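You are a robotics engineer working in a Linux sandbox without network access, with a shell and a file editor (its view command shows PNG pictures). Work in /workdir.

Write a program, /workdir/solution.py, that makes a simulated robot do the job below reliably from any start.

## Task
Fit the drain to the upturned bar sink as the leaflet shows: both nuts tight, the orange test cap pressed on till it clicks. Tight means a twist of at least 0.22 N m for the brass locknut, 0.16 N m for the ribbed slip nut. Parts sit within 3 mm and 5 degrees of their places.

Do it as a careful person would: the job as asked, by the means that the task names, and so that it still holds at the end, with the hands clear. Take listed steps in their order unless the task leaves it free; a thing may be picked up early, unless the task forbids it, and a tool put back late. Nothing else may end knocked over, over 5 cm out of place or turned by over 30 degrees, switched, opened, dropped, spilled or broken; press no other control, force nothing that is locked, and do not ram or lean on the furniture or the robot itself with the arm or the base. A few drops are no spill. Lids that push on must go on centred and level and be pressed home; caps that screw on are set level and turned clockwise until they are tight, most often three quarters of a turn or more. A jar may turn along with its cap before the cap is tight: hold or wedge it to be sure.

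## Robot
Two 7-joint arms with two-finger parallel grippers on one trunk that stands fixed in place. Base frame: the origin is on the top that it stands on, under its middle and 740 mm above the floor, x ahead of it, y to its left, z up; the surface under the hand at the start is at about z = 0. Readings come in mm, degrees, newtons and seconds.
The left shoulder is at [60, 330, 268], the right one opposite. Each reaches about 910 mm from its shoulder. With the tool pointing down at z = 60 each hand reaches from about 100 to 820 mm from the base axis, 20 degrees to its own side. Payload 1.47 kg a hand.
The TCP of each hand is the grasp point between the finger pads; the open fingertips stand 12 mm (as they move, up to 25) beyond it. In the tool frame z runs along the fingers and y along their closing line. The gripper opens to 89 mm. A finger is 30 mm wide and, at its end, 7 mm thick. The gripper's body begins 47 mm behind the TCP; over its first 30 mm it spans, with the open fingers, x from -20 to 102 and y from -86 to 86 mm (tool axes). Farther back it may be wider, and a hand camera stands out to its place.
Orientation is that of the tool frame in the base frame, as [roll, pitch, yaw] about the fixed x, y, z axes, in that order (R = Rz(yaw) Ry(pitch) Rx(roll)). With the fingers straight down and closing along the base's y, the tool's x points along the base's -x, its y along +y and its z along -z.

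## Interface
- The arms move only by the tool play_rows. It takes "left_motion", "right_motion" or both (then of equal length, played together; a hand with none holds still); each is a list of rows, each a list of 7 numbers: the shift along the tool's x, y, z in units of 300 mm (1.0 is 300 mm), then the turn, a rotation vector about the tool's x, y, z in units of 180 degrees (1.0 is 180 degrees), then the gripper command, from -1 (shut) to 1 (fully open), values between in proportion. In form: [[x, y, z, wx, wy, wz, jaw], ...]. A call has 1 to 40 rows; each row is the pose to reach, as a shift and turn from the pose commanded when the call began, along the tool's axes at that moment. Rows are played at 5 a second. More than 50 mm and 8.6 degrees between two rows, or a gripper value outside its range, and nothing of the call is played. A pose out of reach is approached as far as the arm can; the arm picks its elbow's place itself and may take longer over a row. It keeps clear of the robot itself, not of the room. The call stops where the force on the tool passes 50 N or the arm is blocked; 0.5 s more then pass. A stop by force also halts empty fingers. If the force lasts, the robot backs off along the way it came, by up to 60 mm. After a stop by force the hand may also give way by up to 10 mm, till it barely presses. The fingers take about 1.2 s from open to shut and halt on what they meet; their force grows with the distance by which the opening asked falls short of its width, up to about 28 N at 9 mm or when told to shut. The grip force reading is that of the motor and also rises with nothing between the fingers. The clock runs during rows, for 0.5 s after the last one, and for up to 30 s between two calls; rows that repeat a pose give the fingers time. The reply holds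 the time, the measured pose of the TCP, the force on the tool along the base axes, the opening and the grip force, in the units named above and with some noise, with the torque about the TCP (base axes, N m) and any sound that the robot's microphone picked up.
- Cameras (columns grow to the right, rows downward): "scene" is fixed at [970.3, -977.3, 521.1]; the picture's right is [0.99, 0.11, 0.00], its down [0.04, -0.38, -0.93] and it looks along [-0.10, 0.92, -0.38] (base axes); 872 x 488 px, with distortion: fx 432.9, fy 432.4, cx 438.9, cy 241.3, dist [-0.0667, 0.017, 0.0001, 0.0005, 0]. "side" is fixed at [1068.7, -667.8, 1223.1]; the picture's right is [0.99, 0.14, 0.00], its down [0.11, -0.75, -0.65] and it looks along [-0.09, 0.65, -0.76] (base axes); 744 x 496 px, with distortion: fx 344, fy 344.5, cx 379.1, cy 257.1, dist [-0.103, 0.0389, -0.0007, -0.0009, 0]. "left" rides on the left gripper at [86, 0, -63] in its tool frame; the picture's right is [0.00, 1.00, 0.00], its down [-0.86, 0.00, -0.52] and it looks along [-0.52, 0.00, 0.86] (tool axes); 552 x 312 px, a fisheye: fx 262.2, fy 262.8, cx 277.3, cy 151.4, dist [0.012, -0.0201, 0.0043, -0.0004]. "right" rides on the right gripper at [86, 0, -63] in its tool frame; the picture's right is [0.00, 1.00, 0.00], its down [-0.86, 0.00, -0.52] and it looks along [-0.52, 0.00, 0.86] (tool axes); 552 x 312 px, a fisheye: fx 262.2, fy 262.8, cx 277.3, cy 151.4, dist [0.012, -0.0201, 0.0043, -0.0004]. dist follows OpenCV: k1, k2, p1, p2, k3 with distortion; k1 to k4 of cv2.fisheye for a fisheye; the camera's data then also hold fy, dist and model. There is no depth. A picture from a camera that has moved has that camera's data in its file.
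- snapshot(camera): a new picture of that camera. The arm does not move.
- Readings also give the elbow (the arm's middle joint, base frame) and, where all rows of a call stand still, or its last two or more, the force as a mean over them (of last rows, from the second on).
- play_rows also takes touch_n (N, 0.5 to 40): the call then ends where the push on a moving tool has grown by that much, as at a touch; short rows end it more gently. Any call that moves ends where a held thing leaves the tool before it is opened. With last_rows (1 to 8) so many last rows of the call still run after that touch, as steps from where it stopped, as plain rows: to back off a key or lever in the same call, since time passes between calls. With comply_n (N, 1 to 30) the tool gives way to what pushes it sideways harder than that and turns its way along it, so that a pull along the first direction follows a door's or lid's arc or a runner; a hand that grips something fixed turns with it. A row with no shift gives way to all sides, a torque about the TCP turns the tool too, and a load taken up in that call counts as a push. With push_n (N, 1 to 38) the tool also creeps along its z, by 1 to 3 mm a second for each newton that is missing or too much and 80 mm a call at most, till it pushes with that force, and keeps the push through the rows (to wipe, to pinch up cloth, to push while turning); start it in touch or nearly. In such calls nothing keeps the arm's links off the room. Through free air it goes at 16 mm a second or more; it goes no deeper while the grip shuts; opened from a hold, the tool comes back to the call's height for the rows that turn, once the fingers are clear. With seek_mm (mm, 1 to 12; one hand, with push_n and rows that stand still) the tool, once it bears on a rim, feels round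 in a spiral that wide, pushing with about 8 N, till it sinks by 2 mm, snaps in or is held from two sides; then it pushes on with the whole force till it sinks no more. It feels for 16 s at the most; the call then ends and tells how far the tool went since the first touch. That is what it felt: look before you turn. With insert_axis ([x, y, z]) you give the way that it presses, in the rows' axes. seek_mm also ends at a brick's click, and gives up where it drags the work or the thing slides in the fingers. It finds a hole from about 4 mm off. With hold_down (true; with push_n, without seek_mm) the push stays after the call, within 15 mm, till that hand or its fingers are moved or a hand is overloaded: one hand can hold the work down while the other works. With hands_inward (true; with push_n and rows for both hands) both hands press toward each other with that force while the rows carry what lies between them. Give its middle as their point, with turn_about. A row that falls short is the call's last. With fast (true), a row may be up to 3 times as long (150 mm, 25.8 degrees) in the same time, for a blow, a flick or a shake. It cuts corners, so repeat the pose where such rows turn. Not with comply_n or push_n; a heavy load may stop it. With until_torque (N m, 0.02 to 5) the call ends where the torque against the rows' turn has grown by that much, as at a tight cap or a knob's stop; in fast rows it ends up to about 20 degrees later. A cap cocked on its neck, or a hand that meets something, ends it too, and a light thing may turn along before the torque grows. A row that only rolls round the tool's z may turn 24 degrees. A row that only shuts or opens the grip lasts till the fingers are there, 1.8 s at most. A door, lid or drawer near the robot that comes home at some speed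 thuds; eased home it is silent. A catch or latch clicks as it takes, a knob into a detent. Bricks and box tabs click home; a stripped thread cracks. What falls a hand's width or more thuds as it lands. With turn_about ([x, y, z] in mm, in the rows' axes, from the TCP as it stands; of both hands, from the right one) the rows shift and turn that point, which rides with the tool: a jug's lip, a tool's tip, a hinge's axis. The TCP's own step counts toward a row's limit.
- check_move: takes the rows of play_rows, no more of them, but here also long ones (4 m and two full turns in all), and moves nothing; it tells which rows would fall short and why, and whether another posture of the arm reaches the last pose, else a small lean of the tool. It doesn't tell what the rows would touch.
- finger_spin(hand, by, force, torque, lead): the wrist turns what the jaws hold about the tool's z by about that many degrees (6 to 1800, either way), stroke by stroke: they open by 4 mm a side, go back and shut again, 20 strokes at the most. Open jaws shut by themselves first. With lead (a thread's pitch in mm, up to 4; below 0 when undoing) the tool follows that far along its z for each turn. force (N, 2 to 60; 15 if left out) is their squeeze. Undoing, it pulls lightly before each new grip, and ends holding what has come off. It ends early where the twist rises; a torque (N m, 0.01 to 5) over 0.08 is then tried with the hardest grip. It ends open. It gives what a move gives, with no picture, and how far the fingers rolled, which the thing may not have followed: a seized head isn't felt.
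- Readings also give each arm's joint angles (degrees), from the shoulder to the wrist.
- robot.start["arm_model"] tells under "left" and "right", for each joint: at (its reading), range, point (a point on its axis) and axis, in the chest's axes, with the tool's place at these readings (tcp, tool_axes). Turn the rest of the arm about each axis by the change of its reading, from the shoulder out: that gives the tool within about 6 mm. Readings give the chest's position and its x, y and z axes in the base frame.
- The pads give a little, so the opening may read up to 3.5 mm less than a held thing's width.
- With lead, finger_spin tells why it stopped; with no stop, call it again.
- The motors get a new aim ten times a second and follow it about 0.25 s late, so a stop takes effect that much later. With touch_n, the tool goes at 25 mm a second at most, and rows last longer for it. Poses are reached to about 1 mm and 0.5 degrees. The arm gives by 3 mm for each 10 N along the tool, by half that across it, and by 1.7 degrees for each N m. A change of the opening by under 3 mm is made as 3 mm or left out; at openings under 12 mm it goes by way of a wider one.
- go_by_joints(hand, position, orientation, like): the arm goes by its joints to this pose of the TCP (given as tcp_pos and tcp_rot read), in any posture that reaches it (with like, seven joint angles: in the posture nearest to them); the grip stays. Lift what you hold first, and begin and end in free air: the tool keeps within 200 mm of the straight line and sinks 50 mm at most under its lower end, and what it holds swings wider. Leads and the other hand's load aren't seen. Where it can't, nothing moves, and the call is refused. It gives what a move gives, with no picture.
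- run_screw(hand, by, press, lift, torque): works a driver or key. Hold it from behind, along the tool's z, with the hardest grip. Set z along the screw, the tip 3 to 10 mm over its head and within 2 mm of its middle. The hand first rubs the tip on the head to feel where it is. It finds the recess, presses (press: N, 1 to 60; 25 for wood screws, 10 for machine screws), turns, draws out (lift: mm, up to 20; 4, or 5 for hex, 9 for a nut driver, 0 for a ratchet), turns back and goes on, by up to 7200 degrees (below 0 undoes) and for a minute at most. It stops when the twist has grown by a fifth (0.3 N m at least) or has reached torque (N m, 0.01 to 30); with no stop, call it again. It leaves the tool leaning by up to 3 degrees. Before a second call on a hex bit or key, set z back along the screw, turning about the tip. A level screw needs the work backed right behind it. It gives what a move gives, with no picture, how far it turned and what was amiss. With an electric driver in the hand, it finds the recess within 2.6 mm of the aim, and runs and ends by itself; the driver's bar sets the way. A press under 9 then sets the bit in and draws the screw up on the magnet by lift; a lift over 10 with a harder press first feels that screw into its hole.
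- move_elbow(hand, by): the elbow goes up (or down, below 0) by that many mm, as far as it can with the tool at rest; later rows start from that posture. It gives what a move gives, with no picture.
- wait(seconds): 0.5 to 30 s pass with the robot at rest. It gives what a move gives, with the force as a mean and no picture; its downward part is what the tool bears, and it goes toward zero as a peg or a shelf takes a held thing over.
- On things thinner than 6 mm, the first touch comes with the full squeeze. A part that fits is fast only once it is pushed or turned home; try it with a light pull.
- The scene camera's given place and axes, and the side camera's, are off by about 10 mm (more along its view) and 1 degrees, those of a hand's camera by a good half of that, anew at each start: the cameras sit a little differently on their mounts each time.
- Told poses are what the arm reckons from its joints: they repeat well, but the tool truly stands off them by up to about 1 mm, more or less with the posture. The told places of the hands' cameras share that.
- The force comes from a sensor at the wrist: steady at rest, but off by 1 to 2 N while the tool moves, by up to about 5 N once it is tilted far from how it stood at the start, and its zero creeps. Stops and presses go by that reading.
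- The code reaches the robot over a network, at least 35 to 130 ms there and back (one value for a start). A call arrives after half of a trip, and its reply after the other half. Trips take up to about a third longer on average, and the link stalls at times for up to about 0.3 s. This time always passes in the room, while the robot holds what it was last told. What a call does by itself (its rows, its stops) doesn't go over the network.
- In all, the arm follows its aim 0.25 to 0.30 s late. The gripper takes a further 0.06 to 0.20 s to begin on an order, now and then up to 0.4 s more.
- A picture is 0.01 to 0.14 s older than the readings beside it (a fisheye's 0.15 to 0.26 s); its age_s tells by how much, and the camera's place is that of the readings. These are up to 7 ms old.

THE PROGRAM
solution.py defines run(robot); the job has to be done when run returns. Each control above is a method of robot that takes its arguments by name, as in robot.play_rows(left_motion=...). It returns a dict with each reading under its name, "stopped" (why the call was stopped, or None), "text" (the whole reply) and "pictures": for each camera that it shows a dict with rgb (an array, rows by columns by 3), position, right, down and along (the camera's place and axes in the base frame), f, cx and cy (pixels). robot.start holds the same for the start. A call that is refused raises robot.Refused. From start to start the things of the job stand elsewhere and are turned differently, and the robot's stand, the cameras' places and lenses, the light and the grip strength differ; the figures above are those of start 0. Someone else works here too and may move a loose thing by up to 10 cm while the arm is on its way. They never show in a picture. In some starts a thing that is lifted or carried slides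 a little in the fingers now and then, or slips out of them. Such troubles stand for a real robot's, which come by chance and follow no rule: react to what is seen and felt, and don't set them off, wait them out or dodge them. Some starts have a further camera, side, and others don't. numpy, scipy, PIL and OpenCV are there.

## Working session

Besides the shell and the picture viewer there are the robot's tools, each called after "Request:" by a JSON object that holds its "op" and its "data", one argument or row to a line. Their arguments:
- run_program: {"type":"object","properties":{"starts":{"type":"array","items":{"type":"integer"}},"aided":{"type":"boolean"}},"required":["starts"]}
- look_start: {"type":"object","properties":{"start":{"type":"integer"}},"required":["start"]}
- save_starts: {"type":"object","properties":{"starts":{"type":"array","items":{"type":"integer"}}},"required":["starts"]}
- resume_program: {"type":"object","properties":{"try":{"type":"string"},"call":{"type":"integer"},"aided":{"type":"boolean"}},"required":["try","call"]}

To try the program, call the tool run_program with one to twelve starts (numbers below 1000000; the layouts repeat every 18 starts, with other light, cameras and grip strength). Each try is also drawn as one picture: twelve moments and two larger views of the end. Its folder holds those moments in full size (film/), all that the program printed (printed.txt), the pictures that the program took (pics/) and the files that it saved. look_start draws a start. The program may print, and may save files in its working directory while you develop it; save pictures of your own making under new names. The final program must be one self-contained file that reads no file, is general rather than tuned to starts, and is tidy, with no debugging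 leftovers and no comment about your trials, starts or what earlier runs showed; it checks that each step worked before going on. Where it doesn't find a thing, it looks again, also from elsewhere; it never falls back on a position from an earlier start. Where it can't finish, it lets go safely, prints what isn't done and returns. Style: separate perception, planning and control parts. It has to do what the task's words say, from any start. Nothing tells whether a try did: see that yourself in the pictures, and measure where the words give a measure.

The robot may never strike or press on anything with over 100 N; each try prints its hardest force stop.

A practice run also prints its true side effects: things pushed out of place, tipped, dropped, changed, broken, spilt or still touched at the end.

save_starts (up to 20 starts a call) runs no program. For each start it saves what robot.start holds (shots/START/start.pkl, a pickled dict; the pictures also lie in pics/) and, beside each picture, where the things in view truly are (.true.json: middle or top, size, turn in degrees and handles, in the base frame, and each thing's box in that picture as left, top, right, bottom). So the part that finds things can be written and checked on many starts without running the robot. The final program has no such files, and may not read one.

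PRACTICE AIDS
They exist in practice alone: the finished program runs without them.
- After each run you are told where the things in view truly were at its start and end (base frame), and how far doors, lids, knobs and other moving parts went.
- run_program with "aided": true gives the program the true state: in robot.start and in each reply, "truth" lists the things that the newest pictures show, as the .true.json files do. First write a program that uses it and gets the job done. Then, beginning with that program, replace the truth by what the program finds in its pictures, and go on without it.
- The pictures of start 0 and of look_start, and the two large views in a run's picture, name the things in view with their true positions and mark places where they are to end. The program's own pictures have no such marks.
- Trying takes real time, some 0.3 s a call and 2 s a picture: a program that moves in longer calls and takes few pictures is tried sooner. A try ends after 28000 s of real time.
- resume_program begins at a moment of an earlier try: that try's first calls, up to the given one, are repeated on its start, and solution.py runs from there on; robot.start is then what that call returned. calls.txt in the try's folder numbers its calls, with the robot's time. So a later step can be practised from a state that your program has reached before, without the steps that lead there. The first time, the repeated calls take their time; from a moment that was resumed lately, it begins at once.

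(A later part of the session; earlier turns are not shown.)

```bash
cd /workdir; cat src/k_job.py src/a_geom.py src/b_parts.py
```

```text
class Job:
    """The steps in the leaflet's order; a step that does not work out is tried again from what is then seen."""
    MOST_SETBACKS = 14
    MISHAPS = (Setback, ValueError, LookupError)  # the last two arise where a picture gives nothing to work with

    def __init__(self, robot):
        self.cell = Cell()
        self.mover = Mover(robot, self.cell)
        self.scout = Scout(self.mover)
        self.fitter = Fitter(self.mover, self.scout)
        self.done = []
        self.snaps_before_cap = 0

    def run(self):
        try:
            self.persist(self.scout.survey)
            self.persist(self.mover.unhook, self.scout.survey)
            self.persist(self.scout.calibrate_left, self.scout.survey)
            for part in PARTS:
                self.persist(lambda: self.fit(part), lambda: self.start_afresh(part))
                self.done.append(part)
                print(f"Fitted: {part.name}.")
        except self.MISHAPS as setback:
            print(f"Stopped: {setback}. Not done: {', '.join(part.name for part in PARTS if part not in self.done)}.")
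        self.clear_hands()

    def persist(self, step, start_afresh=None):
        """Try a step until it works out, afresh after every third setback."""
        stale = False
        for attempt in itertools.count():
            try:
                for arm in self.mover.arms if attempt else ():
                    self.mover.withdraw(arm)
                if stale and start_afresh:
                    start_afresh()
                stale = False
                return step()
            except self.MISHAPS as setback:
                if attempt == self.MOST_SETBACKS:
                    raise
                stale = stale or attempt % 3 == 2
                print(f"Setback: {setback}.")

    def start_afresh(self, part):
        """Empty the hands, put the arms away and forget where the part and the sink were seen."""
        self.clear_hands()
        self.cell.loose.pop(part, None)
        self.scout.sink_lost = True

    def pick_up(self, part):
        """Take the part, if possible in such a way that it can go on the spigot; draw it out first where it is hemmed in."""
        with suppress(NoWay):
            return self.fitter.take(part)
        self.scout.examine(part)
        for for_spigot in (True, False):
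            with suppress(NoWay):
                return self.fitter.take(part, for_spigot)
        self.fitter.drag_out(part)
        return self.fitter.take(part, for_spigot=False)

    def fetch(self, part):
        fitter = self.fitter
        if fitter.grasp is None:
            self.pick_up(part)
        if not fitter.can_place(fitter.grasp.arm, fitter.grasp.part, fitter.grasp.held):
            fitter.lay_ready()
            fitter.take(part)

    def fit(self, part):
        cell, fitter = self.cell, self.fitter
        fitter.check_grip()
        if self.scout.sink_lost:
            self.scout.find_sink_again(fitter.free_arms())
        if not (fitter.grasp or part in cell.loose or part in cell.fitted):
            self.scout.search(part, fitter.last_seen.get(part))
        if part not in cell.fitted:
            self.fetch(part)
            self.snaps_before_cap = fitter.snaps()
            fitter.place()
        if part in RINGS and not cell.rests_well(part):
            fitter.tamp(part)
        if not cell.rests_well(part):
            if part not in RINGS:
                cell.loose[part] = cell.fitted.pop(part)
            raise Setback(f"the {part.name} is hung up")
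        if part in THREADS and not fitter.screw_down(part):
            raise Setback(f"the {part.name} is not tight on its seat")
        if part is CAP and not fitter.press_cap(self.snaps_before_cap):
            raise Setback("the cap did not snap on")

    def clear_hands(self):
        try:
            if self.fitter.grasp:
                self.fitter.put_back()
            for arm in self.mover.arms:
                self.mover.withdraw(arm)
                if self.cell.unhooked:
                    self.mover.park(arm)
        except self.MISHAPS as setback:
            print(f"The hands could not be put away: {setback}.")


def run(robot):
    Job(robot).run()
import itertools
from contextlib import suppress
from dataclasses import dataclass, field, replace
from functools import cached_property

import cv2
import numpy as np
from scipy import ndimage
from scipy.optimize import least_squares
from scipy.spatial.transform import Rotation

UP = np.array([0.0, 0.0, 1.0])


def vec(*values):
    return np.array(values, float)


def unit(v):
    return v / np.maximum(np.linalg.norm(v, axis=-1, keepdims=True), 1e-12)


def turn(axis, degrees=1.0):
    """Rotation about `axis` by its length times `degrees`."""
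    return Rotation.from_rotvec(np.asarray(axis, float) * degrees, degrees=True).as_matrix()


def turn_between(start, end):
    """Rotation vector in degrees, in the base frame, from one orientation to another."""
    return Rotation.from_matrix(end @ np.swapaxes(start, -1, -2)).as_rotvec(degrees=True)


def heading(degrees):
    return vec(np.cos(np.radians(degrees)), np.sin(np.radians(degrees)), 0.0)


def bearing(v):
    return float(np.degrees(np.arctan2(v[1], v[0])))


def wrap(degrees, period=360.0):
    return (degrees + period / 2) % period - period / 2


def pointing_down(yaw):
    """Tool orientation with the fingers straight down and the camera on the side `yaw`."""
    return np.column_stack([heading(yaw), heading(yaw - 90.0), -UP])


def at_height(point, z):
    return vec(point[0], point[1], z)


def gap_xy(a, b):
    return float(np.hypot(a[0] - b[0], a[1] - b[1]))


def frame_on(axis):
    """Orthonormal frame whose third column is `axis`."""
    side = unit(np.cross(vec(0, 1, 0) if abs(axis[1]) < 0.9 else vec(1, 0, 0), axis))
    return np.column_stack([side, np.cross(axis, side), axis])


class Shape:
    """A solid of revolution. The profile (radius, height) runs anticlockwise; `flats` makes the outside a polygon."""
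    CELL = 0.2

    def __init__(self, profile, flats=0):
        self.profile, self.flats = np.array(profile, float), flats
        self.radius = self.profile[:, 0].max()
        self.low, self.high = self.profile[:, 1].min(), self.profile[:, 1].max()
        along = unit(np.roll(self.profile, -1, axis=0) - self.profile)
        self.normals = np.column_stack([along[:, 1], -along[:, 0]])
        self.section = np.zeros((int((self.high - self.low) / self.CELL) + 3, int(self.radius / self.CELL) + 3), np.uint8)
        cv2.fillPoly(self.section, [np.round((self.profile - (0, self.low)) / self.CELL + (0, 1)).astype(np.int32)], 1)
        self.section = ndimage.binary_erosion(self.section)

    def contains(self, points):
        column = np.hypot(points[..., 0], points[..., 1]) / self.CELL + 0.5
        row = (points[..., 2] - self.low) / self.CELL + 1.5
        rows, columns = self.section.shape
        return self.section[np.clip(row, 0, rows - 1).astype(int), np.minimum(column, columns - 1).astype(int)]

    def hides(self, points, eye):
        """Whether the solid stands between each point and the eye, all in its own frame."""
        ray = unit(eye - points)
        middle = vec(0, 0, (self.low + self.high) / 2)
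        reach = np.hypot(self.radius, (self.high - self.low) / 2)
        depths = np.sum((middle - points) * ray, axis=1)[:, None] + np.arange(-reach, reach, 0.9)
        return np.any(self.contains(points[:, None] + ray[:, None] * depths[..., None]) & (depths > 0.6), axis=1)

    def lowest(self, pose):
        return pose.centre[2] + np.min(self.profile[:, 1] * pose.axis[2] - self.profile[:, 0] * np.hypot(*pose.axis[:2]))

    def bounds(self, pose):
        half = vec(self.radius, self.radius, (self.high - self.low) / 2)
        return Block(pose.place(vec(0, 0, (self.high + self.low) / 2)), half, pose.axes, cylinder=True)

    def ring(self, radius, height, angles):
        """Points round the axis and the level directions that the surface faces there."""
        facing = angles
        if self.flats and radius == self.radius:
            pitch = 2 * np.pi / self.flats
            facing = (np.floor(angles / pitch) + 0.5) * pitch
            radius = radius / np.cos(angles - facing)
        points = np.column_stack([radius * np.cos(angles), radius * np.sin(angles), np.full(len(angles), height)])
        return points, np.column_stack([np.cos(facing), np.sin(facing), np.zeros(len(angles))])

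    def depth_in(self, pose, blocks):
        """How deep the solid would reach into the blocks."""
        rims = np.vstack([self.ring(radius, height, np.radians(np.arange(0, 360, 15)))[0] for radius, height in self.profile])
        return max(0.0, *(-block.distance(pose.place(rims)).min() for block in blocks))

    def edges(self, eye):
        """Edges seen from the eye: points, tangents, and the outward direction where they end the silhouette."""
        found = []
        angles = np.radians(np.arange(3.75, 360, 7.5))
        for i, (radius, height) in enumerate(self.profile):
            if radius > 0:
                points, out = self.ring(radius, height, angles)
                before, after = (out * n[0] + UP * n[1] for n in self.normals[[i - 1, i]])
                seen = [np.sum((eye - points) * n, axis=1) > 0 for n in (before, after)]
                outward = (before + after) * (seen[0] != seen[1])[:, None]
                found.append([a[seen[0] | seen[1]] for a in (points, np.cross(UP, out), outward)])
            next_radius, next_height = self.profile[(i + 1) % len(self.profile)]
            distance = np.hypot(eye[0], eye[1])
            if not self.flats and radius == next_radius and next_height - height > 4 and distance > 1.2 * radius:
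                grazing = np.arctan2(eye[1], eye[0]) + np.arccos(radius / distance) * vec(-1, 1)
                for level in np.arange(height + 1.5, next_height - 1, 2.0):
                    points, out = self.ring(radius, level, grazing)
                    found.append([points, np.tile(UP, (2, 1)), out])
        points, tangents, outward = (np.vstack(column) for column in zip(*found))
        seen = ~self.hides(points, eye)
        return points[seen], tangents[seen], outward[seen]

    def surface(self, eye):
        """Points spread over the outer faces that the eye sees."""
        found = []
        angles = np.radians(np.arange(7.5, 360, 15))
        for a, b, normal in zip(self.profile, np.roll(self.profile, -1, axis=0), self.normals):
            count = int(np.linalg.norm(b - a) / 8) + 1
            if normal[0] > -0.5 and np.linalg.norm(b - a) > 1.9:
                for t in (np.arange(count) + 0.5) / count:
                    points, out = self.ring(*(a + (b - a) * t), angles)
                    found.append(points[np.sum(unit(eye - points) * (out * normal[0] + UP * normal[1]), axis=1) > 0.3])
        points = np.vstack(found)
        return points[~self.hides(points, eye)]


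@dataclass
class Pose:
    """Where a part is: its middle, and its axes as columns (the third points up once it is fitted)."""
    centre: np.ndarray
    axes: np.ndarray = field(default_factory=lambda: np.eye(3))

    @property
    def axis(self):
        return self.axes[:, 2]

    @property
    def tilt(self):
        return float(np.degrees(np.arccos(np.clip(self.axis[2], -1, 1))))

    def place(self, points):
        return points @ self.axes.T + self.centre

    def local(self, points):
        return (points - self.centre) @ self.axes

    def nudged(self, change, axes=np.eye(3)):
        """Shifted by the first three numbers and turned by the last three (degrees), both along the given axes."""
        return Pose(self.centre + axes @ change[:3], turn(axes @ change[3:6]) @ self.axes)

    def raised(self, height):
        return Pose(self.centre + height * UP, self.axes)

    def drawn_back(self, distance):
        return Pose(self.centre - distance * self.axis, self.axes)

    def reversed(self):
        """Turned end for end about the upright."""
        return Pose(self.centre, turn(UP, 180) @ self.axes)

    def tilted_to(self, tilt):
        return Pose(self.centre, turn(heading(bearing(self.axis) + 90), tilt - self.tilt) @ self.axes)

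    def within(self, frame):
        return Pose(frame.local(self.centre), frame.axes.T @ self.axes)

    def carried_by(self, frame):
        return Pose(frame.place(self.centre), frame.axes @ self.axes)


class Assembly:
    """Shapes that move as one, each with its pose in the assembly's frame."""

    def __init__(self, members):
        self.members = members

    def edges(self, eye):
        found = []
        for shape, pose in self.members:
            points, tangents, outward = shape.edges(pose.local(eye))
            points = pose.place(points)
            hidden = [other.hides(at.local(points), at.local(eye)) for other, at in self.members if other is not shape]
            seen = ~np.any([np.zeros(len(points)), *hidden], axis=0)
            found.append((points[seen], tangents[seen] @ pose.axes.T, outward[seen] @ pose.axes.T))
        return tuple(np.vstack(column) for column in zip(*found))


@dataclass
class Block:
    """An obstacle: a box, or an upright cylinder in that box, whose faces are pushed out by `radius`."""
    centre: np.ndarray
    half: np.ndarray
    axes: np.ndarray = field(default_factory=lambda: np.eye(3))
    radius: float = 0.0
    cylinder: bool = False

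    @staticmethod
    def capsule(a, b, radius):
        a, b = np.asarray(a, float), np.asarray(b, float)
        return Block((a + b) / 2, vec(0, 0, np.linalg.norm(b - a) / 2), frame_on(unit(b - a)), radius)

    def distance(self, points):
        local = np.abs((points - self.centre) @ self.axes)
        if self.cylinder:
            local[..., :2] = np.linalg.norm(local[..., :2], axis=-1, keepdims=True) * vec(1, 0)
        d = local - self.half
        return np.linalg.norm(np.maximum(d, 0.0), axis=-1) + np.minimum(d.max(axis=-1), 0.0) - self.radius

    def hides(self, points, eye):
        """Whether the line from the eye to each point passes through the block's bounding box."""
        start, rays, half = (eye - self.centre) @ self.axes, (points - eye) @ self.axes + 1e-9, self.half + self.radius
        near, far = (-np.sign(rays) * half - start) / rays, (np.sign(rays) * half - start) / rays
        return np.maximum(near.max(axis=-1), 0.0) < np.minimum(far.min(axis=-1), 1.0)


class Sheet:
    """A flat convex polygon, its corners anticlockwise from above, with points spread along its border."""

    def __init__(self, corners, spacing):
        corners = np.array(corners, float)
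        sides = list(zip(corners, np.roll(corners, -1, axis=0)))
        shares = [(np.arange(n) + 0.5) / n for n in (int(np.linalg.norm(b - a) / spacing) + 1 for a, b in sides)]
        self.points = np.vstack([a + (b - a) * t[:, None] for (a, b), t in zip(sides, shares)])
        self.tangents = np.vstack([np.tile(unit(b - a), (len(t), 1)) for (a, b), t in zip(sides, shares)])
        self.outward = np.cross(self.tangents, unit(np.cross(corners[1] - corners[0], corners[2] - corners[1])))

    def edges(self, eye):
        return self.points, self.tangents, self.outward


def fingertip(opening):
    """How far the fingertips stand beyond the TCP: they swing on 55 mm links."""
    return np.sqrt(55.0 ** 2 - (opening / 2 - 9.0) ** 2) - 30.0


def finger_balls(opening):
    """Centres (tool frame) and radii of spheres that fill the fingers and their links."""
    tip, balls = fingertip(opening), []
    for side, x in itertools.product((-1, 1), (-11, -4, 4, 11)):
        balls += [(x, side * (opening / 2 + r), tip - back, r) for back, r in ((3.5, 3.5), (9, 4), (15, 4.5), (22, 5), (30, 6), (40, 7))]
        balls += [(x / 2, side * (opening / 2 + out), tip - back, 12) for out, back in ((14, 50), (20, 64))]
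    balls = np.array(balls)
    return balls[:, :3], balls[:, 3]


def ring_shape(inner, outer, height, flats=0):
    return Shape([(inner, -height / 2), (outer, -height / 2), (outer, height / 2), (inner, height / 2)], flats)


@dataclass(eq=False)
class Part:
    name: str
    shape: Shape
    colour: str
    width: float          # across the fingers
    overlap: tuple        # how far the fingertips reach past the band: wanted, and at least
    release: tuple        # heights of its middle between which it may be let go on the spigot
    rest: float           # height of its middle once it has been let go there
    seat: float           # height of its middle once it is fitted
    band: float = 0.0     # where the pads hold it, above its middle
    offset: float = 0.0   # of the fingers from its axis, where it is taken by its wall
    flat: tuple = (0, 180)  # tilts at which it lies on a flat top
    play: float = 0.75    # how far off the middle it still goes on

    def __eq__(self, other):
        return isinstance(other, Part) and self.name == other.name

    def __hash__(self):
        return hash(self.name)

    def flattened(self, pose):
        """The nearest pose in which it can lie on a flat top."""
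        return pose.tilted_to(min(self.flat, key=lambda tilt: abs(tilt - pose.tilt)))


@dataclass
class Thread:
    """How a nut is screwed down."""
    twist: float    # N m that it is tightened to; well over what the job asks, since the reading is noisy
    enough: float   # N m that will do where the fingers slip or the sink turns along before that
    lean: float     # of the tool, to keep the palm off what stands above the nut
    overlap: float  # how far the fingertips reach past the nut's middle
    strokes: tuple  # degrees that one stroke may turn, the best first
    pace: float     # degrees a row
    pitch: float = 2.15


LEAFLET_HALF, LEAFLET_HEIGHT, LEAFLET_BACK, LEAFLET_FRONT = 210.0, 265.0, -53.0, 96.0
LEAFLET = Sheet([(LEAFLET_FRONT, -LEAFLET_HALF, 0), (LEAFLET_FRONT, LEAFLET_HALF, 0),
                 (LEAFLET_BACK, LEAFLET_HALF, LEAFLET_HEIGHT), (LEAFLET_BACK, -LEAFLET_HALF, LEAFLET_HEIGHT)], 14)
BENCH_DEPTH, BENCH_WIDTH = 795.0, 1215.0
BENCH = Sheet([(0, 0, 0), (-BENCH_DEPTH, 0, 0), (-BENCH_DEPTH, -BENCH_WIDTH, 0), (0, -BENCH_WIDTH, 0)], 30)
SINK_RIM = Sheet([(135, -120, 2), (135, 120, 2), (120, 135, 2), (-120, 135, 2), (-135, 120, 2), (-135, -120, 2),
                  (-120, -135, 2), (120, -135, 2)], 22)
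SPIGOT = Shape([(15.15, -43.7), (22.9, -40), (22.9, -24.3), (19.2, -20.3), (19.2, -11.9), (19.65, -11.9), (19.65, 0), (15.15, 0)])
SPIGOT_TOP, BOWL_TOP, BOWL_HALF, RIM_HALF = 140.0, 100.0, 115.0, 135.0
GASKET = Part("rubber gasket", ring_shape(23.6, 29.8, 4), "black", 11, (1.4, -1.0), (139, 152), 102, 102, offset=24.2, play=1.4)
FRICTION_RING = Part("friction ring", ring_shape(23.5, 29.8, 2), "red", 60, (7.0, -1.0), (111, 124), 105, 105)
FRICTION_RING_BY_WALL = replace(FRICTION_RING, width=11, overlap=(1.0, -1.0), release=(139, 152), offset=24.2, play=1.4)
LOCKNUT = Part("locknut", ring_shape(23.05, 28.5, 10.8, flats=8), "brass", 57, (6.5, 0.0), (117, 124), 120.5, 111.5)
WASHER = Part("tailpiece washer", Shape([
    (10.8, -6.25), (13.7, -6.25), (13.7, -1.2), (19, -1.2), (19, 1.2), (13.7, 1.2), (13.7, 4.6), (12.3, 6.25), (10.8, 6.25)]),
    "white", 38, (2.7, 0.5), (139, 145), 141.25, 141.25, play=1.2)
TAILPIECE = Part("tailpiece", Shape([(14.5, -37.5), (18.9, -37.5), (18.9, -36.5), (15.75, -36.5), (15.75, 37.5), (14.5, 37.5)]),
                 "brass", 32, (14.0, -2.0), (177.5, 182.5), 180, 180, band=20, flat=(0, 92.4, 180), play=1.4)
SLIP_NUT = Part("slip nut", Shape([(22.2, -9.1), (23.7, -9.1), (23.7, 8.5), (16.45, 8.5), (16.45, 5.6), (22.2, 5.6)]),
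                "white", 50, (5.5, -1.0), (150, 200), 149, 140)
CAP = Part("test cap", Shape([(16.5, -9.7), (19.75, -9.7), (19.75, 8.3), (18, 10.3), (0, 10.3), (0, 7.5), (16.5, 7.5)]),
           "orange", 39, (6.0, -2.0), (210, 217), 213, 212)
PARTS = [GASKET, FRICTION_RING, LOCKNUT, WASHER, TAILPIECE, SLIP_NUT, CAP]
THREADS = {LOCKNUT: Thread(0.42, 0.28, 0, 3.0, (270, 180, 90), 18), SLIP_NUT: Thread(0.34, 0.215, -38, 8.0, (120, 90, 60), 6)}
RINGS, RAIL_TOP, BOARD_TOP = PARTS[:3], 21.0, 9.0
LEVELS = (0.0, BOARD_TOP, RAIL_TOP, BOWL_TOP)
BOARD_HALF, PEGS, PEG_HALF = vec(85, 95, BOARD_TOP), (vec(-40, -48, 0), vec(40, 48, 0)), vec(15, 15, 29)
BOARD = Sheet([BOARD_HALF * (x, y, 1) for x, y in ((1, -1), (1, 1), (-1, 1), (-1, -1))], 10)
```

```bash
cd /workdir; cat src/c_view.py src/c_y_close.py
```

```text
class View:
    """A picture from a hand: its fisheye lens, the camera's place, and the fingers and arms that hide things in it."""

    def __init__(self, picture, tool, opening, screens=(), wood=None):
        self.image = picture["rgb"].astype(np.float32)
        self.focal = vec(picture["f"], picture.get("fy", picture["f"]))
        self.middle = vec(picture["cx"], picture["cy"])
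        self.dist = [*picture["dist"][::-1], 1.0]
        axes = np.column_stack([picture["right"], picture["down"], picture["along"]])
        self.told = self.frame = Pose(np.array(picture["position"], float), Rotation.from_matrix(axes).as_matrix())
        self.tool, self.opening, self.screens = tool, opening, list(screens)
        smooth = cv2.GaussianBlur(self.image, (0, 0), 0.6)
        self.slope = [cv2.Scharr(smooth, cv2.CV_32F, *order, scale=1 / 32) for order in ((1, 0), (0, 1))]
        self.light = cv2.GaussianBlur(self.image.mean(axis=2), (0, 0), 3)
        self.wood = self.wood_tone() if wood is None else wood

    def remount(self, mount):
        """Correct the told place of the camera by a shift and a turn in its own axes."""
        self.frame = Pose(np.zeros(3)).nudged(mount).carried_by(self.told)
        return self

    def project(self, points):
        local = self.frame.local(points)
        off = np.hypot(local[..., 0], local[..., 1]) + 1e-9
        angle = np.minimum(np.arctan2(off, local[..., 2]), 1.5)
        return local[..., :2] * (angle * np.polyval(self.dist, angle ** 2) / off)[..., None] * self.focal + self.middle

    def ground(self, pixels, height):
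        """Where the rays through the pixels meet a level plane; far away for rays that do not."""
        flat = (pixels - self.middle) / self.focal
        angles = np.linspace(0, 1.4, 100)
        angle = np.interp(np.linalg.norm(flat, axis=-1, keepdims=True), angles * np.polyval(self.dist, angles ** 2), angles)
        rays = np.concatenate([unit(flat) * np.sin(angle), np.cos(angle)], axis=-1) @ self.frame.axes.T
        return self.frame.centre + rays * (self.frame.centre[2] - height) / np.maximum(-rays[..., 2:], 0.02)

    def shows(self, points):
        """Whether each point lies in the picture and is not behind a finger or a screen."""
        pixels = self.project(points)
        inside = np.all((pixels > 2) & (pixels < vec(*self.image.shape[1::-1]) - 3), axis=-1)
        inside &= np.linalg.norm(pixels - self.middle, axis=-1) < self.image.shape[1] * 0.5 - 6
        centres, radii = finger_balls(self.opening)
        centres, rays = self.tool.place(centres) - self.frame.centre, points - self.frame.centre
        lengths = np.linalg.norm(rays, axis=-1, keepdims=True)
        ahead = rays / lengths @ centres.T
        along = np.minimum(ahead, lengths)
        inside &= np.all(np.sum(centres ** 2, axis=1) + along * (along - 2 * ahead) > (radii + 1.0) ** 2, axis=-1)
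        for screen in self.screens:
            inside &= ~screen.hides(points, self.frame.centre)
        return inside

    def coarse_pixels(self):
        rows, columns = self.image.shape[:2]
        return np.stack(np.meshgrid(np.arange(1.5, columns, 4), np.arange(1.5, rows, 4)), axis=-1)

    def full_size(self, mask):
        return cv2.resize(mask.astype(np.uint8), self.image.shape[1::-1], interpolation=cv2.INTER_NEAREST) > 0

    @cached_property
    def open_pixels(self):
        """Mask of the pixels that show the room rather than the robot."""
        return self.full_size(ndimage.binary_erosion(self.shows(self.ground(self.coarse_pixels(), 0.0))))

    @cached_property
    def tones(self):
        """For each pixel, in logarithms: redness, yellowness and brightness."""
        red, green, blue = np.moveaxis(np.log(cv2.GaussianBlur(self.image, (0, 0), 0.5) + 8.0), 2, 0)
        return np.dstack([red - green, green - blue, green])

    def wood_tone(self):
        """The tones of the bench top: the commonest among the yellower pixels before the robot."""
        pixels = self.coarse_pixels()
        ground = self.ground(pixels, 0.0)
        near = (np.linalg.norm(ground - vec(420, 0, 0), axis=-1) < 600) & self.shows(ground)
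        tones = sample(self.tones, pixels)[near]
        tone = np.median(tones[tones[:, 1] > np.percentile(tones[:, 1], 65)], axis=0)
        for _ in range(4):
            tone = np.median(tones[np.linalg.norm((tones - tone)[:, :2], axis=1) < 0.1], axis=0)
        return tone

    def edge_strength(self, pixels, normals):
        """Contrast across the given directions; `pixels` has a row of samples for each direction."""
        across = sum(sample(s, pixels) * normals[:, None, i, None] for i, s in enumerate(self.slope))
        return np.linalg.norm(across, axis=-1)


def sample(image, pixels):
    pixels = np.atleast_2d(pixels).astype(np.float32)
    values = cv2.remap(image, pixels.reshape(len(pixels), -1, 2), None, cv2.INTER_LINEAR, borderMode=cv2.BORDER_REPLICATE)
    return values.reshape(pixels.shape[:-1] + image.shape[2:])


class Outline:
    """The edges of a shape as they should appear in a view."""

    def __init__(self, shape, pose, view, others=()):
        points, tangents, outward = shape.edges(pose.local(view.frame.centre))
        seen = unobstructed(pose.place(points), view, others)
        self.view, self.points = view, points[seen]
        self.pixels = view.project(pose.place(self.points))
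        along = unit(view.project(pose.place(self.points + 0.1 * tangents[seen])) - self.pixels)
        self.normals = np.column_stack([along[:, 1], -along[:, 0]])
        self.outer = np.linalg.norm(outward[seen], axis=1) > 0
        out = view.project(pose.place(self.points + 0.1 * outward[seen])) - self.pixels
        self.normals[np.sum(out * self.normals, axis=1) < 0] *= -1

    def nearest_edges(self, reach):
        """Offset (pixels) along each normal to the best edge within reach, and a weight for it."""
        steps = np.arange(-reach - 0.5, reach + 0.6, 0.5)
        strength = self.view.edge_strength(self.pixels[:, None] + self.normals[:, None] * steps[:, None], self.normals)
        left, middle, right = strength[:, :-2], strength[:, 1:-1], strength[:, 2:]
        peaks = middle * (middle >= left) * (middle > right)
        best = np.argmax(np.sqrt(peaks) * np.exp(-(steps[1:-1] / reach) ** 2), axis=1)
        a, b, c, height = (v[np.arange(len(best)), best] for v in (left, middle, right, peaks))
        offsets = steps[1:-1][best] + 0.25 * np.clip((c - a) / np.maximum(2 * b - a - c, 1e-3), -1, 1)
        return offsets, self.saturate(height[:, None], self.pixels[:, None])[:, 0]

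    def saturate(self, strength, pixels):
        contrast = (strength / (sample(self.view.light, pixels) + 25.0)) ** 2
        return contrast / (contrast + 0.05 ** 2)

    def support(self, shifts):
        """Mean edge evidence (0 to 1) for the outline moved by each shift in the picture."""
        pixels = self.pixels[:, None] + shifts
        return self.saturate(self.view.edge_strength(pixels, self.normals), pixels).mean(axis=0)

    def agreement(self):
        """Share of the outline that lies on edges of the picture."""
        offsets, weights = self.nearest_edges(2.0)
        return float(np.mean(weights * np.exp(-(offsets / 0.9) ** 2)))


def agreement(shape, pose, views):
    outlines = [Outline(shape, pose, view) for view in views]
    return np.mean([outline.agreement() if len(outline.points) > 8 else 0.0 for outline in outlines])


def unobstructed(points, view, others):
    seen = view.shows(points)
    for shape, pose in others:
        seen &= ~shape.hides(pose.local(points), pose.local(view.frame.centre))
    return seen


MOUNT_SLACK = vec(5, 5, 8, 0.5, 0.5, 0.5)


def fit(shape, pose, views, slack, others=(), axes=np.eye(3), mount=None, reaches=(4, 3, 2, 1.5, 1.5)):
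    """The pose that lays the shape's edges on those of the views.

    `slack` is how far each of the six coordinates may stray (mm, degrees, along `axes`). With `mount`,
    the camera's mount is fitted too, and corrected in place.
    """
    slack = np.array([*slack, *(() if mount is None else MOUNT_SLACK)], float)
    state = np.array([*np.zeros(6), *(() if mount is None else mount)])

    def misses(values):
        moved = pose.nudged(values, axes)
        for view in views if mount is not None else ():
            view.remount(values[6:])
        return np.concatenate([np.sum((o.view.project(moved.place(o.points)) - o.pixels) * o.normals, axis=1) for o in outlines])

    for reach in reaches:
        outlines = [o for o in (Outline(shape, pose.nudged(state, axes), view, others) for view in views) if len(o.points) > 8]
        if not outlines:
            break
        offsets, weights = (np.concatenate(column) for column in zip(*(o.nearest_edges(reach) for o in outlines)))
        jacobian = np.column_stack([misses(state + 0.05 * step) / 0.05 for step in np.eye(len(state))])
        change = np.zeros(len(state))
        for scale in (reach, reach / 2, reach / 3, reach / 4):
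            trust = weights / (1 + ((jacobian @ change - offsets) / scale) ** 2) ** 2
            normal = jacobian.T * trust @ jacobian + np.diag(slack ** -2)
            change = np.linalg.solve(normal, jacobian.T @ (trust * offsets) - state / slack ** 2)
        state = state + change
        misses(state)
    if mount is not None:
        mount[:] = state[6:]
    return pose.nudged(state, axes)


def slide_onto(shape, pose, view, reach, others=()):
    """The pose, moved level by up to `reach` mm, at which the outline finds most edges."""
    outline = Outline(shape, pose, view, others)
    if len(outline.points) < 12:
        return pose
    step = np.linalg.norm(pose.centre - view.frame.centre) / view.focal[0]
    grid = np.arange(-reach, reach + step, step)
    moves = np.array([(x, y, 0) for x in grid for y in grid if np.hypot(x, y) <= reach])
    support = outline.support(view.project(pose.centre + moves) - view.project(pose.centre))
    return Pose(pose.centre + moves[np.argmax(support)], pose.axes)


def rail_bearing(view, ring):
    """The way the rails run under a ring: that of the stripes seen through its hole."""
    points = ring.centre + disc(19.0, 0.7)
    points = points[view.shows(points)]
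    light = sample(view.tones, view.project(points))[:, 2]

    def striping(angle):
        bins = np.round((points - ring.centre) @ heading(angle + 90) + 20).astype(int)
        return np.sum(np.bincount(bins, light - light.mean()) ** 2 / np.maximum(np.bincount(bins), 1))

    return max(range(180), key=striping)


def likeness(shape, pose, view, colours, others=()):
    """A sighting scored by how much of the shape shows its colour, plus the agreement of its edges."""
    surface = pose.place(shape.surface(pose.local(view.frame.centre)))
    surface = surface[unobstructed(surface, view, others)]
    outline = Outline(shape, pose, view, others)
    if len(surface) < 3 or len(outline.points) < 9:
        return Sighting(pose, 0.0)
    return Sighting(pose, float(sample(colours, view.project(surface)).mean()) + outline.agreement())


def best_fit(part, view, starts, slack, axes=np.eye(3), others=()):
    """The best fit from several starts, each a pose and a handicap for how unlikely it is."""
    colours = colour_map(view, part.colour, view.wood)

    def fitted(start, reaches):
        pose = fit(part.shape, start[0], [view], slack, others, axes, reaches=reaches)
        sighting = likeness(part.shape, pose, view, colours, others)
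        return sighting.score - start[1], sighting, start

    rough = sorted((fitted(start, (4, 2.5)) for start in starts[1:]), key=lambda found: -found[0])
    starts = starts[:1] + [start for _, _, start in rough[:4]]
    return max((fitted(start, (4, 3, 2, 1.5, 1.5)) for start in starts), key=lambda found: found[0])[1]


def sight_held(part, view, held):
    """The part between the fingers, in the tool frame. It may have slid along the pads, or swung."""
    pose, closing = held.carried_by(view.tool), view.tool.axes[:, 1]
    sideways = unit(np.cross(UP, closing))
    axes = np.column_stack([sideways, closing, np.cross(sideways, closing)])
    slides = [(x, z, 0) for x in (0, -2, 2, -4, 4, -7, 7, -11, 11) for z in (0, -3, 3, -6, 6, 10)]
    slides += [(x, z, angle) for x, z in ((0, 0), (0, 5), (-9, 4), (9, 4)) for angle in (-20, -10, 10, 20)]
    starts = [(pose.nudged(vec(x, 0, z, 0, angle, 0), axes), min(0.04 * abs(x), 0.2) + 0.008 * abs(z) + 0.005 * abs(angle))
              for x, z, angle in slides]
    found = best_fit(part, view, starts, (1.5 if part is TAILPIECE else 0.3, 0.7, 1.5, 0.3, 3, 0.3), axes)
    return Sighting(found.pose.within(view.tool), found.score)


def sight_stack(view, cell, others=()):
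    """The sink's place from the spigot and all that is on it, and how well the picture bears it out."""
    stack = Assembly([(shape, pose.within(cell.sink)) for shape, pose in cell.stack()])
    starts = [cell.sink, slide_onto(stack, cell.sink, view, 12, others)]
    poses = [fit(stack, pose, [view], (3, 3, 0.01, 0.01, 0.01, 0.01), others, reaches=(3, 2, 1.5)) for pose in starts]
    outlines = [Outline(stack, pose, view, others) for pose in poses]
    found = [Sighting(pose, outline.agreement() if len(outline.points) > 30 else 0.0) for pose, outline in zip(poses, outlines)]
    return found[0] if found[0].score > found[1].score - 0.03 else found[1]


def sight_on_stack(part, view, cell, expected):
    """The part on the spigot: where it is expected, or hung up higher, level or aslant."""
    others = [(shape, pose) for shape, pose in cell.stack() if shape is not part.shape]
    play, handicap = (0.2, 0.2) if part is SLIP_NUT else (0.6, 0.08)
    slants = ((9.5, 18), (130 - expected.centre[2], 36)) if part in RINGS else ((4, 13),)
    hung = [expected.raised(height) for height in (4, 8, 14, -5, -9)]
    hung += [expected.nudged(vec(0, 0, rise, *(tilt * heading(angle)))) for rise, tilt in slants for angle in range(0, 360, 30)]
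    starts = [(expected, 0.0)] + [(pose, handicap) for pose in hung]
    return best_fit(part, view, starts, (play, play, 1.5, 1.5, 1.5, 5), others=others)


def rest_on(shape, pose, level, views, tilt_slack):
    """The best fit among the poses that rest on a level."""
    for reaches in ((3, 2), (2, 1.5)):
        ray = pose.centre - views[-1].frame.centre
        pose = Pose(pose.centre - (shape.lowest(pose) - level) * ray / ray[2], pose.axes)
        pose = fit(shape, pose, views, (3, 3, 0.1, tilt_slack, tilt_slack, 5), reaches=reaches)
    return pose


def refine(part, pose, views, cell):
    """The pose of a loose part from close views. It most likely lies flat on one of the levels, or else leans on one."""
    shape = part.shape
    free = fit(shape, pose, views, (5, 5, 3, 5, 5, 10))
    found = [(free, 0.1)]
    for start, tilt_slack, handicap in ((part.flattened(free), 0.05, 0.0), (free, 2.0, 0.05)):
        levels = [level for level in LEVELS if abs(level - shape.lowest(start)) < 10]
        found += [(rest_on(shape, start, level, views, tilt_slack), handicap) for level in levels]
    scores = [agreement(shape, at, views) - handicap - 0.2 * ramp(shape.depth_in(at, cell.tops()), 1.5, 5.0) for at, handicap in found]
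    return found[np.argmax(scores)][0]


def sight_again(part, view, expected, cell):
    """A loose part in a close view, looked for near where it is expected."""
    on_steel = cell.rim(300).distance(expected.centre) < 10
    colours = steel_map(view, part) if on_steel else colour_map(view, part.colour, view.wood)
    step = np.linalg.norm(expected.centre - view.frame.centre) / view.focal[0] * 1.5
    guesses = [expected, expected.reversed()] if 60 < expected.tilt < 120 else [expected]
    guesses += [best_move(part.shape, pose, view, colours, disc(24, step)).pose for pose in guesses]
    levels = [level for level in LEVELS if abs(level - part.shape.lowest(expected)) < 14]
    if levels:
        any_way = expected.tilt > 40 and part is not TAILPIECE
        guesses.append(sight_at(part, view, colours, view.project(guesses[-1].centre), levels, any_way).pose)
    found = [judge(part.shape, refine(part, pose, [view], cell), view, colours) for pose in guesses]
    return max(found, key=lambda sighting: sighting.score)
```

```bash
cd /workdir; cat src/c_x_find.py; cat dev/trace.py dev/drops.py dev/cont.sh dev/cont.py dev/v.py
```

```text
COLOURS = {
    "black": lambda red, yellow, light: ramp(light, -0.35, -0.75) * ramp(np.maximum(red, yellow), 0.18, 0.06),
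    "red": lambda red, yellow, light: ramp(red - yellow, 0.08, 0.22) * ramp(yellow, 0.22, 0.08) * ramp(red, 0.05, 0.15),
    "orange": lambda red, yellow, light: ramp(red, 0.15, 0.28) * ramp(yellow, -0.06, 0.06) * ramp(red - 0.6 * yellow, -0.02, 0.08),
    "brass": lambda red, yellow, light: ramp(yellow - red, 0.08, 0.2) * ramp(yellow, 0.02, 0.1),
    "white": lambda red, yellow, light: ramp(red + yellow, -0.07, -0.18) * ramp(light, -1.1, -0.6)}


@dataclass
class Sighting:
    pose: Pose
    score: float  # colour contrast plus agreement of the edges, each 0 to 1


def colour_map(view, colour, wood):
    return COLOURS[colour](*np.moveaxis(view.tones - wood, 2, 0)).astype(np.float32)


def steel_map(view, part):
    """For each pixel: how much it has the part's colour and stands out from the smooth steel round it."""
    size = part.shape.radius * view.focal[0] / max(view.frame.centre[2] - BOWL_TOP, 90)
    steel = cv2.medianBlur(view.image.astype(np.uint8), 2 * int(1.8 * size) + 1)
    change = np.abs(np.log((cv2.GaussianBlur(view.image, (0, 0), 0.6) + 8) / (steel + 8.0))).max(axis=2)
    return colour_map(view, part.colour, view.wood) * ramp(change, 0.04, 0.12).astype(np.float32)


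def local_wood(view, bench_mask):
    """For each pixel, the tones of the bare wood around it."""
    change = view.tones - view.wood
    weight = bench_mask * np.exp(-np.sum((change / vec(0.12, 0.1, 0.6)) ** 2, axis=2, dtype=np.float32))
    total = cv2.blur(np.dstack([change * weight[..., None], weight]).astype(np.float32), (71, 71))
    return view.wood + total[..., :3] / (total[..., 3:] + 0.03)


def evidence(shape, pose, view, colours, shifts, others=()):
    """For each shift in the picture: the colour contrast of the shape with its surroundings, and its outline."""
    outline = Outline(shape, pose, view, others)
    surface = pose.place(shape.surface(pose.local(view.frame.centre)))
    seen = unobstructed(surface, view, others)
    if np.sum(seen) < max(6, 0.3 * len(seen)) or np.sum(outline.outer) < 10:
        return np.zeros(len(shifts)), None
    margin = 1.5 + 1.5 * view.focal[0] / np.linalg.norm(pose.centre - view.frame.centre)
    beyond = (outline.pixels + margin * outline.normals)[outline.outer]
    inside, outside = (sample(colours, pixels[:, None] + shifts).mean(axis=0) for pixels in (view.project(surface[seen]), beyond))
    return inside - outside, outline


def judge(shape, pose, view, colours, others=()):
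    contrast, outline = evidence(shape, pose, view, colours, np.zeros((1, 2)), others)
    return Sighting(pose, contrast[0] + outline.agreement() if outline else 0.0)


def best_move(shape, pose, view, colours, moves, others=()):
    """The best of the poses that the moves lead to."""
    shifts = view.project(pose.centre + moves) - view.project(pose.centre)
    contrast, outline = evidence(shape, pose, view, colours, shifts, others)
    scores = contrast + outline.support(shifts) if outline else contrast
    return Sighting(Pose(pose.centre + moves[np.argmax(scores)], pose.axes), scores.max())


def disc(radius, step):
    grid = step * np.arange(-int(radius / step), int(radius / step) + 1)
    return np.array([(x, y, 0) for x in grid for y in grid if np.hypot(x, y) <= radius])


def resting_axes(part, any_way):
    """Ways in which a part may lie; with `any_way`, also those that only a fall would leave it in."""
    tilts = [(0, 1)] + ([(92, 24)] if part is TAILPIECE else [] if part in RINGS else [(20, 6)])
    if any_way and part is not TAILPIECE:
        tilts += [(20, 6), (45, 10)] if part in RINGS else [(45, 10)] if part is WASHER else [(180, 1), (90, 12)]
    spins = (0, 15, 30) if part.shape.flats else (0,)
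    return [turn(heading(360 * i / count), tilt) @ turn(UP, spin) for tilt, count in tilts for i in range(count) for spin in spins]


def colour_spots(part, view, colours, level, count=4):
    """Pixels at the middles of the patches that have the part's colour and about its size."""
    size = part.shape.radius * view.focal[0] / (view.frame.centre[2] - level)
    blurred = cv2.GaussianBlur(colours, (0, 0), 0.7 * size)
    rows, columns = np.nonzero((blurred == ndimage.maximum_filter(blurred, int(2 * size) + 1)) & (blurred > 0.04))
    return np.column_stack([columns, rows])[np.argsort(-blurred[rows, columns])[:count]].astype(float)


def sight_at(part, view, colours, pixel, levels, any_way=False):
    """The part's likeliest pose near a pixel, resting on one of the levels."""
    shape, found = part.shape, []
    for level, axes in itertools.product(levels, resting_axes(part, any_way)):
        centre = view.ground(pixel, level - shape.lowest(Pose(np.zeros(3), axes)))
        step = max(np.linalg.norm(centre - view.frame.centre) / view.focal[0], 1.5)
        edge_on = abs(unit(centre - view.frame.centre) @ axes[:, 2]) < 0.4  # it would then match any straight line
        if not edge_on or axes[2, 2] > 0.99 or part is TAILPIECE:
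            found.append(best_move(shape, Pose(centre, axes), view, colours, disc(shape.radius + 4, step)))
    found = sorted(found, key=lambda sighting: -sighting.score)[:4]
    tilt = 2 if part in RINGS and not any_way else 8
    poses = [sighting.pose for sighting in found] + ([found[0].pose.reversed()] if 60 < found[0].pose.tilt < 120 else [])
    fitted = [fit(shape, pose, [view], (6, 6, 3, tilt, tilt, 10), reaches=(3, 2, 2, 1.5)) for pose in poses]
    return max((judge(shape, pose, view, colours) for pose in fitted), key=lambda sighting: sighting.score)


def sight_loose(part, view, cell, any_way=False):
    """Sightings of a part that lies on the bench."""
    ground = view.ground(view.coarse_pixels(), 10.0)
    local = cell.bench.local(ground)
    bare = np.all((local[..., :2] < 0) & (local[..., :2] > -vec(BENCH_DEPTH, BENCH_WIDTH)), axis=-1)
    for block in cell.screens():
        bare &= ~block.hides(ground, view.frame.centre)
    bare = view.full_size(bare) & view.open_pixels
    colours = colour_map(view, part.colour, local_wood(view, bare)) * bare
    levels = ((RAIL_TOP, 4.0) if any_way else (RAIL_TOP,)) if part in RINGS else (4.0,)
    return [sight_at(part, view, colours, pixel, levels, any_way) for pixel in colour_spots(part, view, colours, 0.0)]


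def sight_on_sink(part, view, cell):
    """Sightings of a part that has fallen on the top of the bowl or on the rim round it."""
    colours, found = steel_map(view, part) * view.open_pixels, []
    for level, half in ((BOWL_TOP, BOWL_HALF), (2.0, RIM_HALF + 10)):
        ground = view.ground(view.coarse_pixels(), level + 5)
        inside = np.all(np.abs(cell.sink.local(ground)[..., :2]) < half, axis=-1)
        inside &= ~(SPIGOT.bounds(cell.sink) if level == BOWL_TOP else cell.bowl(-8)).hides(ground, view.frame.centre)
        spots = colour_spots(part, view, colours * view.full_size(inside), level)
        found += [sight_at(part, view, colours, pixel, (level,), any_way=True) for pixel in spots]
    return [sighting for sighting in found if gap_xy(sighting.pose.centre, cell.sink.centre) > 12]


# ---- development tracing (not part of the final file)
import pickle,time,builtins,traceback,sys
np.set_printoptions(precision=1,suppress=True,linewidth=250)
NAMES={GASKET:'rubber gasket',FRICTION_RING:'friction ring',LOCKNUT:'brass locknut',WASHER:'tailpiece washer',TAILPIECE:'flanged tailpiece',SLIP_NUT:'ribbed slip nut',CAP:'test cap'}
CALLS=open('calls.pkl','wb'); LOG=open('log.txt','w',buffering=1); _print=print
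class Spy:
    def __init__(s,robot): s.r=robot; s.Refused=robot.Refused; s.start=robot.start; s.last=dict(robot.start); s.n=0; s.calls=0; s.T={t['name']:t for t in robot.start.get('truth',[])}; s.job=None
    def __getattr__(s,name):
        def f(**k):
            s.calls+=1
            try: r=getattr(s.r,name)(**k)
            except s.Refused as e: log('   REFUSED',name,str(e)[:30],k.get('hand'),np.round(s.last.get(k.get('hand','left')+'_joint angles')),np.round(k.get('like',0))); raise
            s.last.update(r); s.T.update({t['name']:t for t in r.get('truth',[]) or []})
            pickle.dump((s.calls,name,k,{a:b for a,b in r.items() if a not in('pictures','truth')}),CALLS); CALLS.flush()
            if name=='snapshot':
                s.n+=1; cam=k['camera']; a=getattr(s.job.mover,cam,None); tag='/'.join(x.name for x in traceback.extract_stack()[-6:-3])
                pickle.dump({'pic':r['pictures'][cam],'tag':tag[-28:],'mount':a and a.mount,'state':dump_state(s.job),'read':{a:b for a,b in s.last.items() if a!='pictures'}},open(f'p_{s.n:03d}_{cam}.pkl','wb'))
            else:
                ex=[l[:150] for l in r['text'].split('\n') if not l.startswith(('left_','right_','chest','time','taken')) and 'joints allow' not in l and 'so far' not in l and 'as much as was asked' not in l and 'amount asked' not in l]
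                j=s.job
                if j and j.cell.unhooked and (k.get('hand')=='left' or 'left_motion' in k):
                    g=j.mover.left.kin.clearance(np.array([r['left_joint angles']],float),[j.cell.rail()])[0]
                    if g<14: log('rodgap %.0f'%g,name,np.round(r['left_joint angles']))
                if r.get('stopped') and 'touch_n' not in k and 'until_torque' not in k: log('   stopped',name,r['stopped'])
                if ex:
                    log('   text',name,ex)
                    if any('leant' in e or 'struck' in e for e in ex): _print('CONTACT',s.calls,ex)
            return r
        return f
def dump_state(j):
    c=j.cell; P=lambda p:p and (p.centre,p.axes); g=j.fitter.grasp
    return dict(bench=P(c.bench),leaflet=P(c.leaflet),sink=P(c.sink),board=P(c.board),loose={PARTS.index(k):P(v) for k,v in c.loose.items()},fitted={PARTS.index(k):P(v) for k,v in c.fitted.items()},grasp=g and (PARTS.index(g.part),P(g.held)))
def log(*a): _print('#%d p%d %.0fs'%(SPY.calls,SPY.n,SPY.last.get('time',0)),*a,file=LOG)
def print(*a):
    log('>>',*a)
    if not str(a[0]).startswith('Fitted'): _print('#%d'%SPY.calls,*a)
def show(x):
    if isinstance(x,Pose): return '%s t%.1f y%.0f'%(x.centre,x.tilt,bearing(x.axes[:,0]))
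    if isinstance(x,Sighting): return '%s s=%.2f'%(show(x.pose),x.score)
    if isinstance(x,Plan): return '%s c%.0f/%.0f q%s %s'%(x.arm.name,x.cost,x.option.cost,x.posture.round().astype(int),show(x.option.poses[-1]))
    if isinstance(x,Option): return 'opt c%.0f %s'%(x.cost,show(x.poses[-1]))
    if isinstance(x,(Part,Arm)): return x.name
    if isinstance(x,(tuple,list)): return '('+', '.join(show(y) for y in x[:3])+')'
    if isinstance(x,(float,np.floating)): return '%.2f'%x
    if isinstance(x,(View,Cell)): return ''
    return str(x)
def true(part,r=None):
    t=SPY.T.get(NAMES.get(part,part)); return '| err %s t%s y%s'%(r.pose.centre-vec(*t['centre'])-(70*UP if 'sink' in t['name'] else 0),t['tilt'],t['yaw']) if t else ''
def hook(owner,name,after=None):
    f=owner[name] if isinstance(owner,dict) else getattr(owner,name)
    def g(*a,**k):
        t=time.process_time(); r=f(*a,**k); t=time.process_time()-t
        log(name,after(r,*a) if after else show(r),'[%.0fs]'%t if t>3 else ''); return r
    owner.__setitem__(name,g) if isinstance(owner,dict) else setattr(owner,name,g)
def st(a): return '%s %s F%s w%.1f'%(a.name,a.tool.centre,a.force,a.opening)
G=globals()
for n in ('find_sink','find_leaflet','find_bench','calibrate','rail_bearing','find_board','leaflet_shift'): hook(G,n)
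hook(G,'sight_stack',lambda r,*a:show(r)+true('upturned bar sink',r))
hook(G,'sight_again',lambda r,p,*a:p.name+' '+show(r)+true(p,r)); hook(G,'sight_on_stack',lambda r,p,*a:p.name+' '+show(r)+true(p,r))
hook(G,'sight_held',lambda r,p,v,h:'%s from %s ax%.1f to %s ax%.1f'%(p.name,h.centre,57*h.axis[0],show(r),57*r.pose.axis[0])+(' | err %s t%s'%(r.pose.centre-v.tool.local(vec(*SPY.T[NAMES[p]]['centre'])),SPY.T[NAMES[p]]['tilt']) if NAMES[p] in SPY.T else ''))
hook(Mover,'pinch_leaflet',lambda r,m,s:st(m.right)); hook(Mover,'slide_leaflet',lambda r,m,s:st(m.right)); hook(Mover,'start'); hook(Mover,'park',lambda r,m,a,*k:'%s %s'%(r,a.name)); hook(Fitter,'nearby_grasp')
hook(G,'sight_on_sink',lambda r,p,*a:show(sorted(r,key=lambda s:-s.score))); hook(Scout,'note_loose',lambda r,s,*a:' '.join('%s%s%.0f'%(p.name[-4:],q.centre.round().astype(int),q.tilt) for p,q in s.cell.loose.items()))
hook(Scout,'look_closer',lambda r,s,a,p,v:show(s.cell.loose[p]))
hook(Arm,'feel',lambda r,a,g,*k:'%s %s short %.1f'%(r,st(a),np.linalg.norm(g.centre-a.tool.centre)))
hook(Wrench,'grip',lambda r,w:st(w.arm)+' idle %.2f'%w.idle)
hook(Wrench,'advance',lambda r,w,a:'%.0f turned %.0f z%.1f tw %.2f F%s'%(a,w.turned,w.nut[2],w.arm.twist_about(w.nut)-w.idle,w.arm.force))
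hook(Fitter,'press_cap'); hook(Fitter,'drag_out'); hook(Wrench,'set_on_thread',lambda r,w:show(w.nut[2])); hook(Fitter,'screw_down'); hook(Fitter,'tamp'); hook(Fitter,'lower'); hook(Wrench,'twist'); hook(Wrench,'tighten')
hook(Wrench,'twist_released'); hook(Scout,'examine')
_swing=Planner.elbow_swing
def swing(pl,arm,poses):
    r=_swing(pl,arm,poses)
    if len(r): log('swing',len(r),arm.posture.round(),'->',r[-1].round(),'gap',pl.gaps_along(arm,np.array([arm.posture,r[-1]]),[arm.tool,*poses],[pl.cell.rail()]))
    return r
Planner.elbow_swing=swing
def run(robot):
    global SPY
    SPY=Spy(robot); job=SPY.job=Job(SPY); t=time.time()
    try: job.run()
    finally: _print('done %d/7, %d pictures, cpu %.0fs, wall %.0fs'%(len(job.done),SPY.n,time.process_time(),time.time()-t))

# ---- practice only: let go of parts on the way, to rehearse the recovery
DROPS={FRICTION_RING:1,WASHER:4}
_place=Fitter.place
def place(f):
    g=f.grasp; cell=f.cell
    if DROPS.get(g.part,0)>0:
        DROPS[g.part]-=1; rng=np.random.default_rng(int(abs(cell.sink.centre[0])*1000)+SPY.calls)
        away=unit(at_height(g.origin.centre-cell.sink.centre,0)); d=rng.choice([45,70,95,125,140,160,220] if g.part is WASHER else [150,160])
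        spot=at_height(cell.sink.centre+turn(UP,rng.uniform(-25,25))@away*d,rng.uniform(185,235) if d<170 else 130)
        f.mover.start([Option(0.0,[tool_holding(g.held,spot,y)]) for y in range(0,360,30)],[g.arm])
        g.arm.grip(g.part.width+12); g.arm.rest(2.0); g.arm.grip(0.0); f.mover.look(g.arm)
        t=SPY.T.get(NAMES[g.part]); print('DROPPED',g.part.name,'at',d,spot,'->',t and (t['centre'],t['tilt']),'sink',cell.sink.centre)
        f.check_grip()
    return _place(f)
Fitter.place=place
PARTS_ALL=list(PARTS)
_fit=Job.fit
def fit_(j,part):
    if PARTS.index(part)>PARTS.index(WASHER): return
    return _fit(j,part)
Job.fit=fit_
#!/bin/bash
# cont.sh RUN PIC COUNT [FIRST] [extra.py]
cd /workdir
python - "$1" <<'PY' > /tmp/woods.txt
import sys,glob
exec(open('/workdir/dev/lib.py').read())
W={}
for h,i in (('right',2),('left',0)):
    g=sorted(glob.glob(f'/workdir/runs/{sys.argv[1]}/p_*{h}.pkl')); W[h]=[float(x) for x in load(g[i]).wood]
print('WOODS=',W)
PY
(cat /tmp/woods.txt; echo "COUNT=$3; FIRST=${4:-None}"; cat dev/cont.py $5) > /tmp/body.py
python dev/res.py $1 $2 /tmp/body.py
def go(job,a):
    c=job.cell
    for arm in job.mover.arms:
        arm.wood=vec(*WOODS[arm.name])
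    todo=[p for p in PARTS if p not in c.fitted or p is FIRST]
    for part in todo[:COUNT]:
        try: job.persist(lambda: job.fit(part), lambda: job.start_afresh(part)); print('OK',part.name)
        except job.MISHAPS as e: print('STOP',e); break
    job.clear_hands()
exec(open('/workdir/dev/lib.py').read())
NAMES={GASKET:'rubber gasket',FRICTION_RING:'friction ring',LOCKNUT:'brass locknut',WASHER:'tailpiece washer',TAILPIECE:'flanged tailpiece',SLIP_NUT:'ribbed slip nut',CAP:'test cap'}
WOOD={}
def pic(run,i):
    f=glob.glob(f'/workdir/runs/{run if "_" in run else run+"*"}/p_{int(i):03d}_*.pkl')[0]; v=load(f); d=pickle.load(open(f,'rb'))
    if d.get('mount') is not None: v.remount(d['mount'])
    s=d['state']; P=lambda p:p and Pose(*p); c=Cell(P(s['bench']),P(s['leaflet']),P(s['sink']),P(s.get('board')),{PARTS[k]:P(p) for k,p in s['loose'].items()},{PARTS[k]:P(p) for k,p in s['fitted'].items()})
    g=sorted(glob.glob(f.rsplit('/',1)[0]+'/p_*'+f[-9:]))
    if d.get('mount') is not None: v.wood=WOOD.setdefault(g[0],None) if WOOD.get(g[0]) is not None else WOOD.__setitem__(g[0],load(g[2*('right' in f)]).wood) or WOOD[g[0]]
    v.cell=c; v.held=s['grasp'] and (PARTS[s['grasp'][0]],P(s['grasp'][1])); v.mount=d.get('mount'); return v
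def tpose(v,part):
    t=v.truth[NAMES[part]]; return Pose(vec(*t['centre']),turn(UP,t['yaw'])@turn((t['tilt'],0,0)))
class Dummy:
    class Refused(Exception): pass
def job_at(run,i):
    v=pic(run,i); r=Dummy(); r.start=v.read; j=Job(r); c=j.cell; c.__dict__.update(v.cell.__dict__); c.unhooked=True
    c.rail_passed=j.mover.left.kin.clearance(j.mover.left.posture[None],[c.rail(300.0)])[0]>20; return j,v
```

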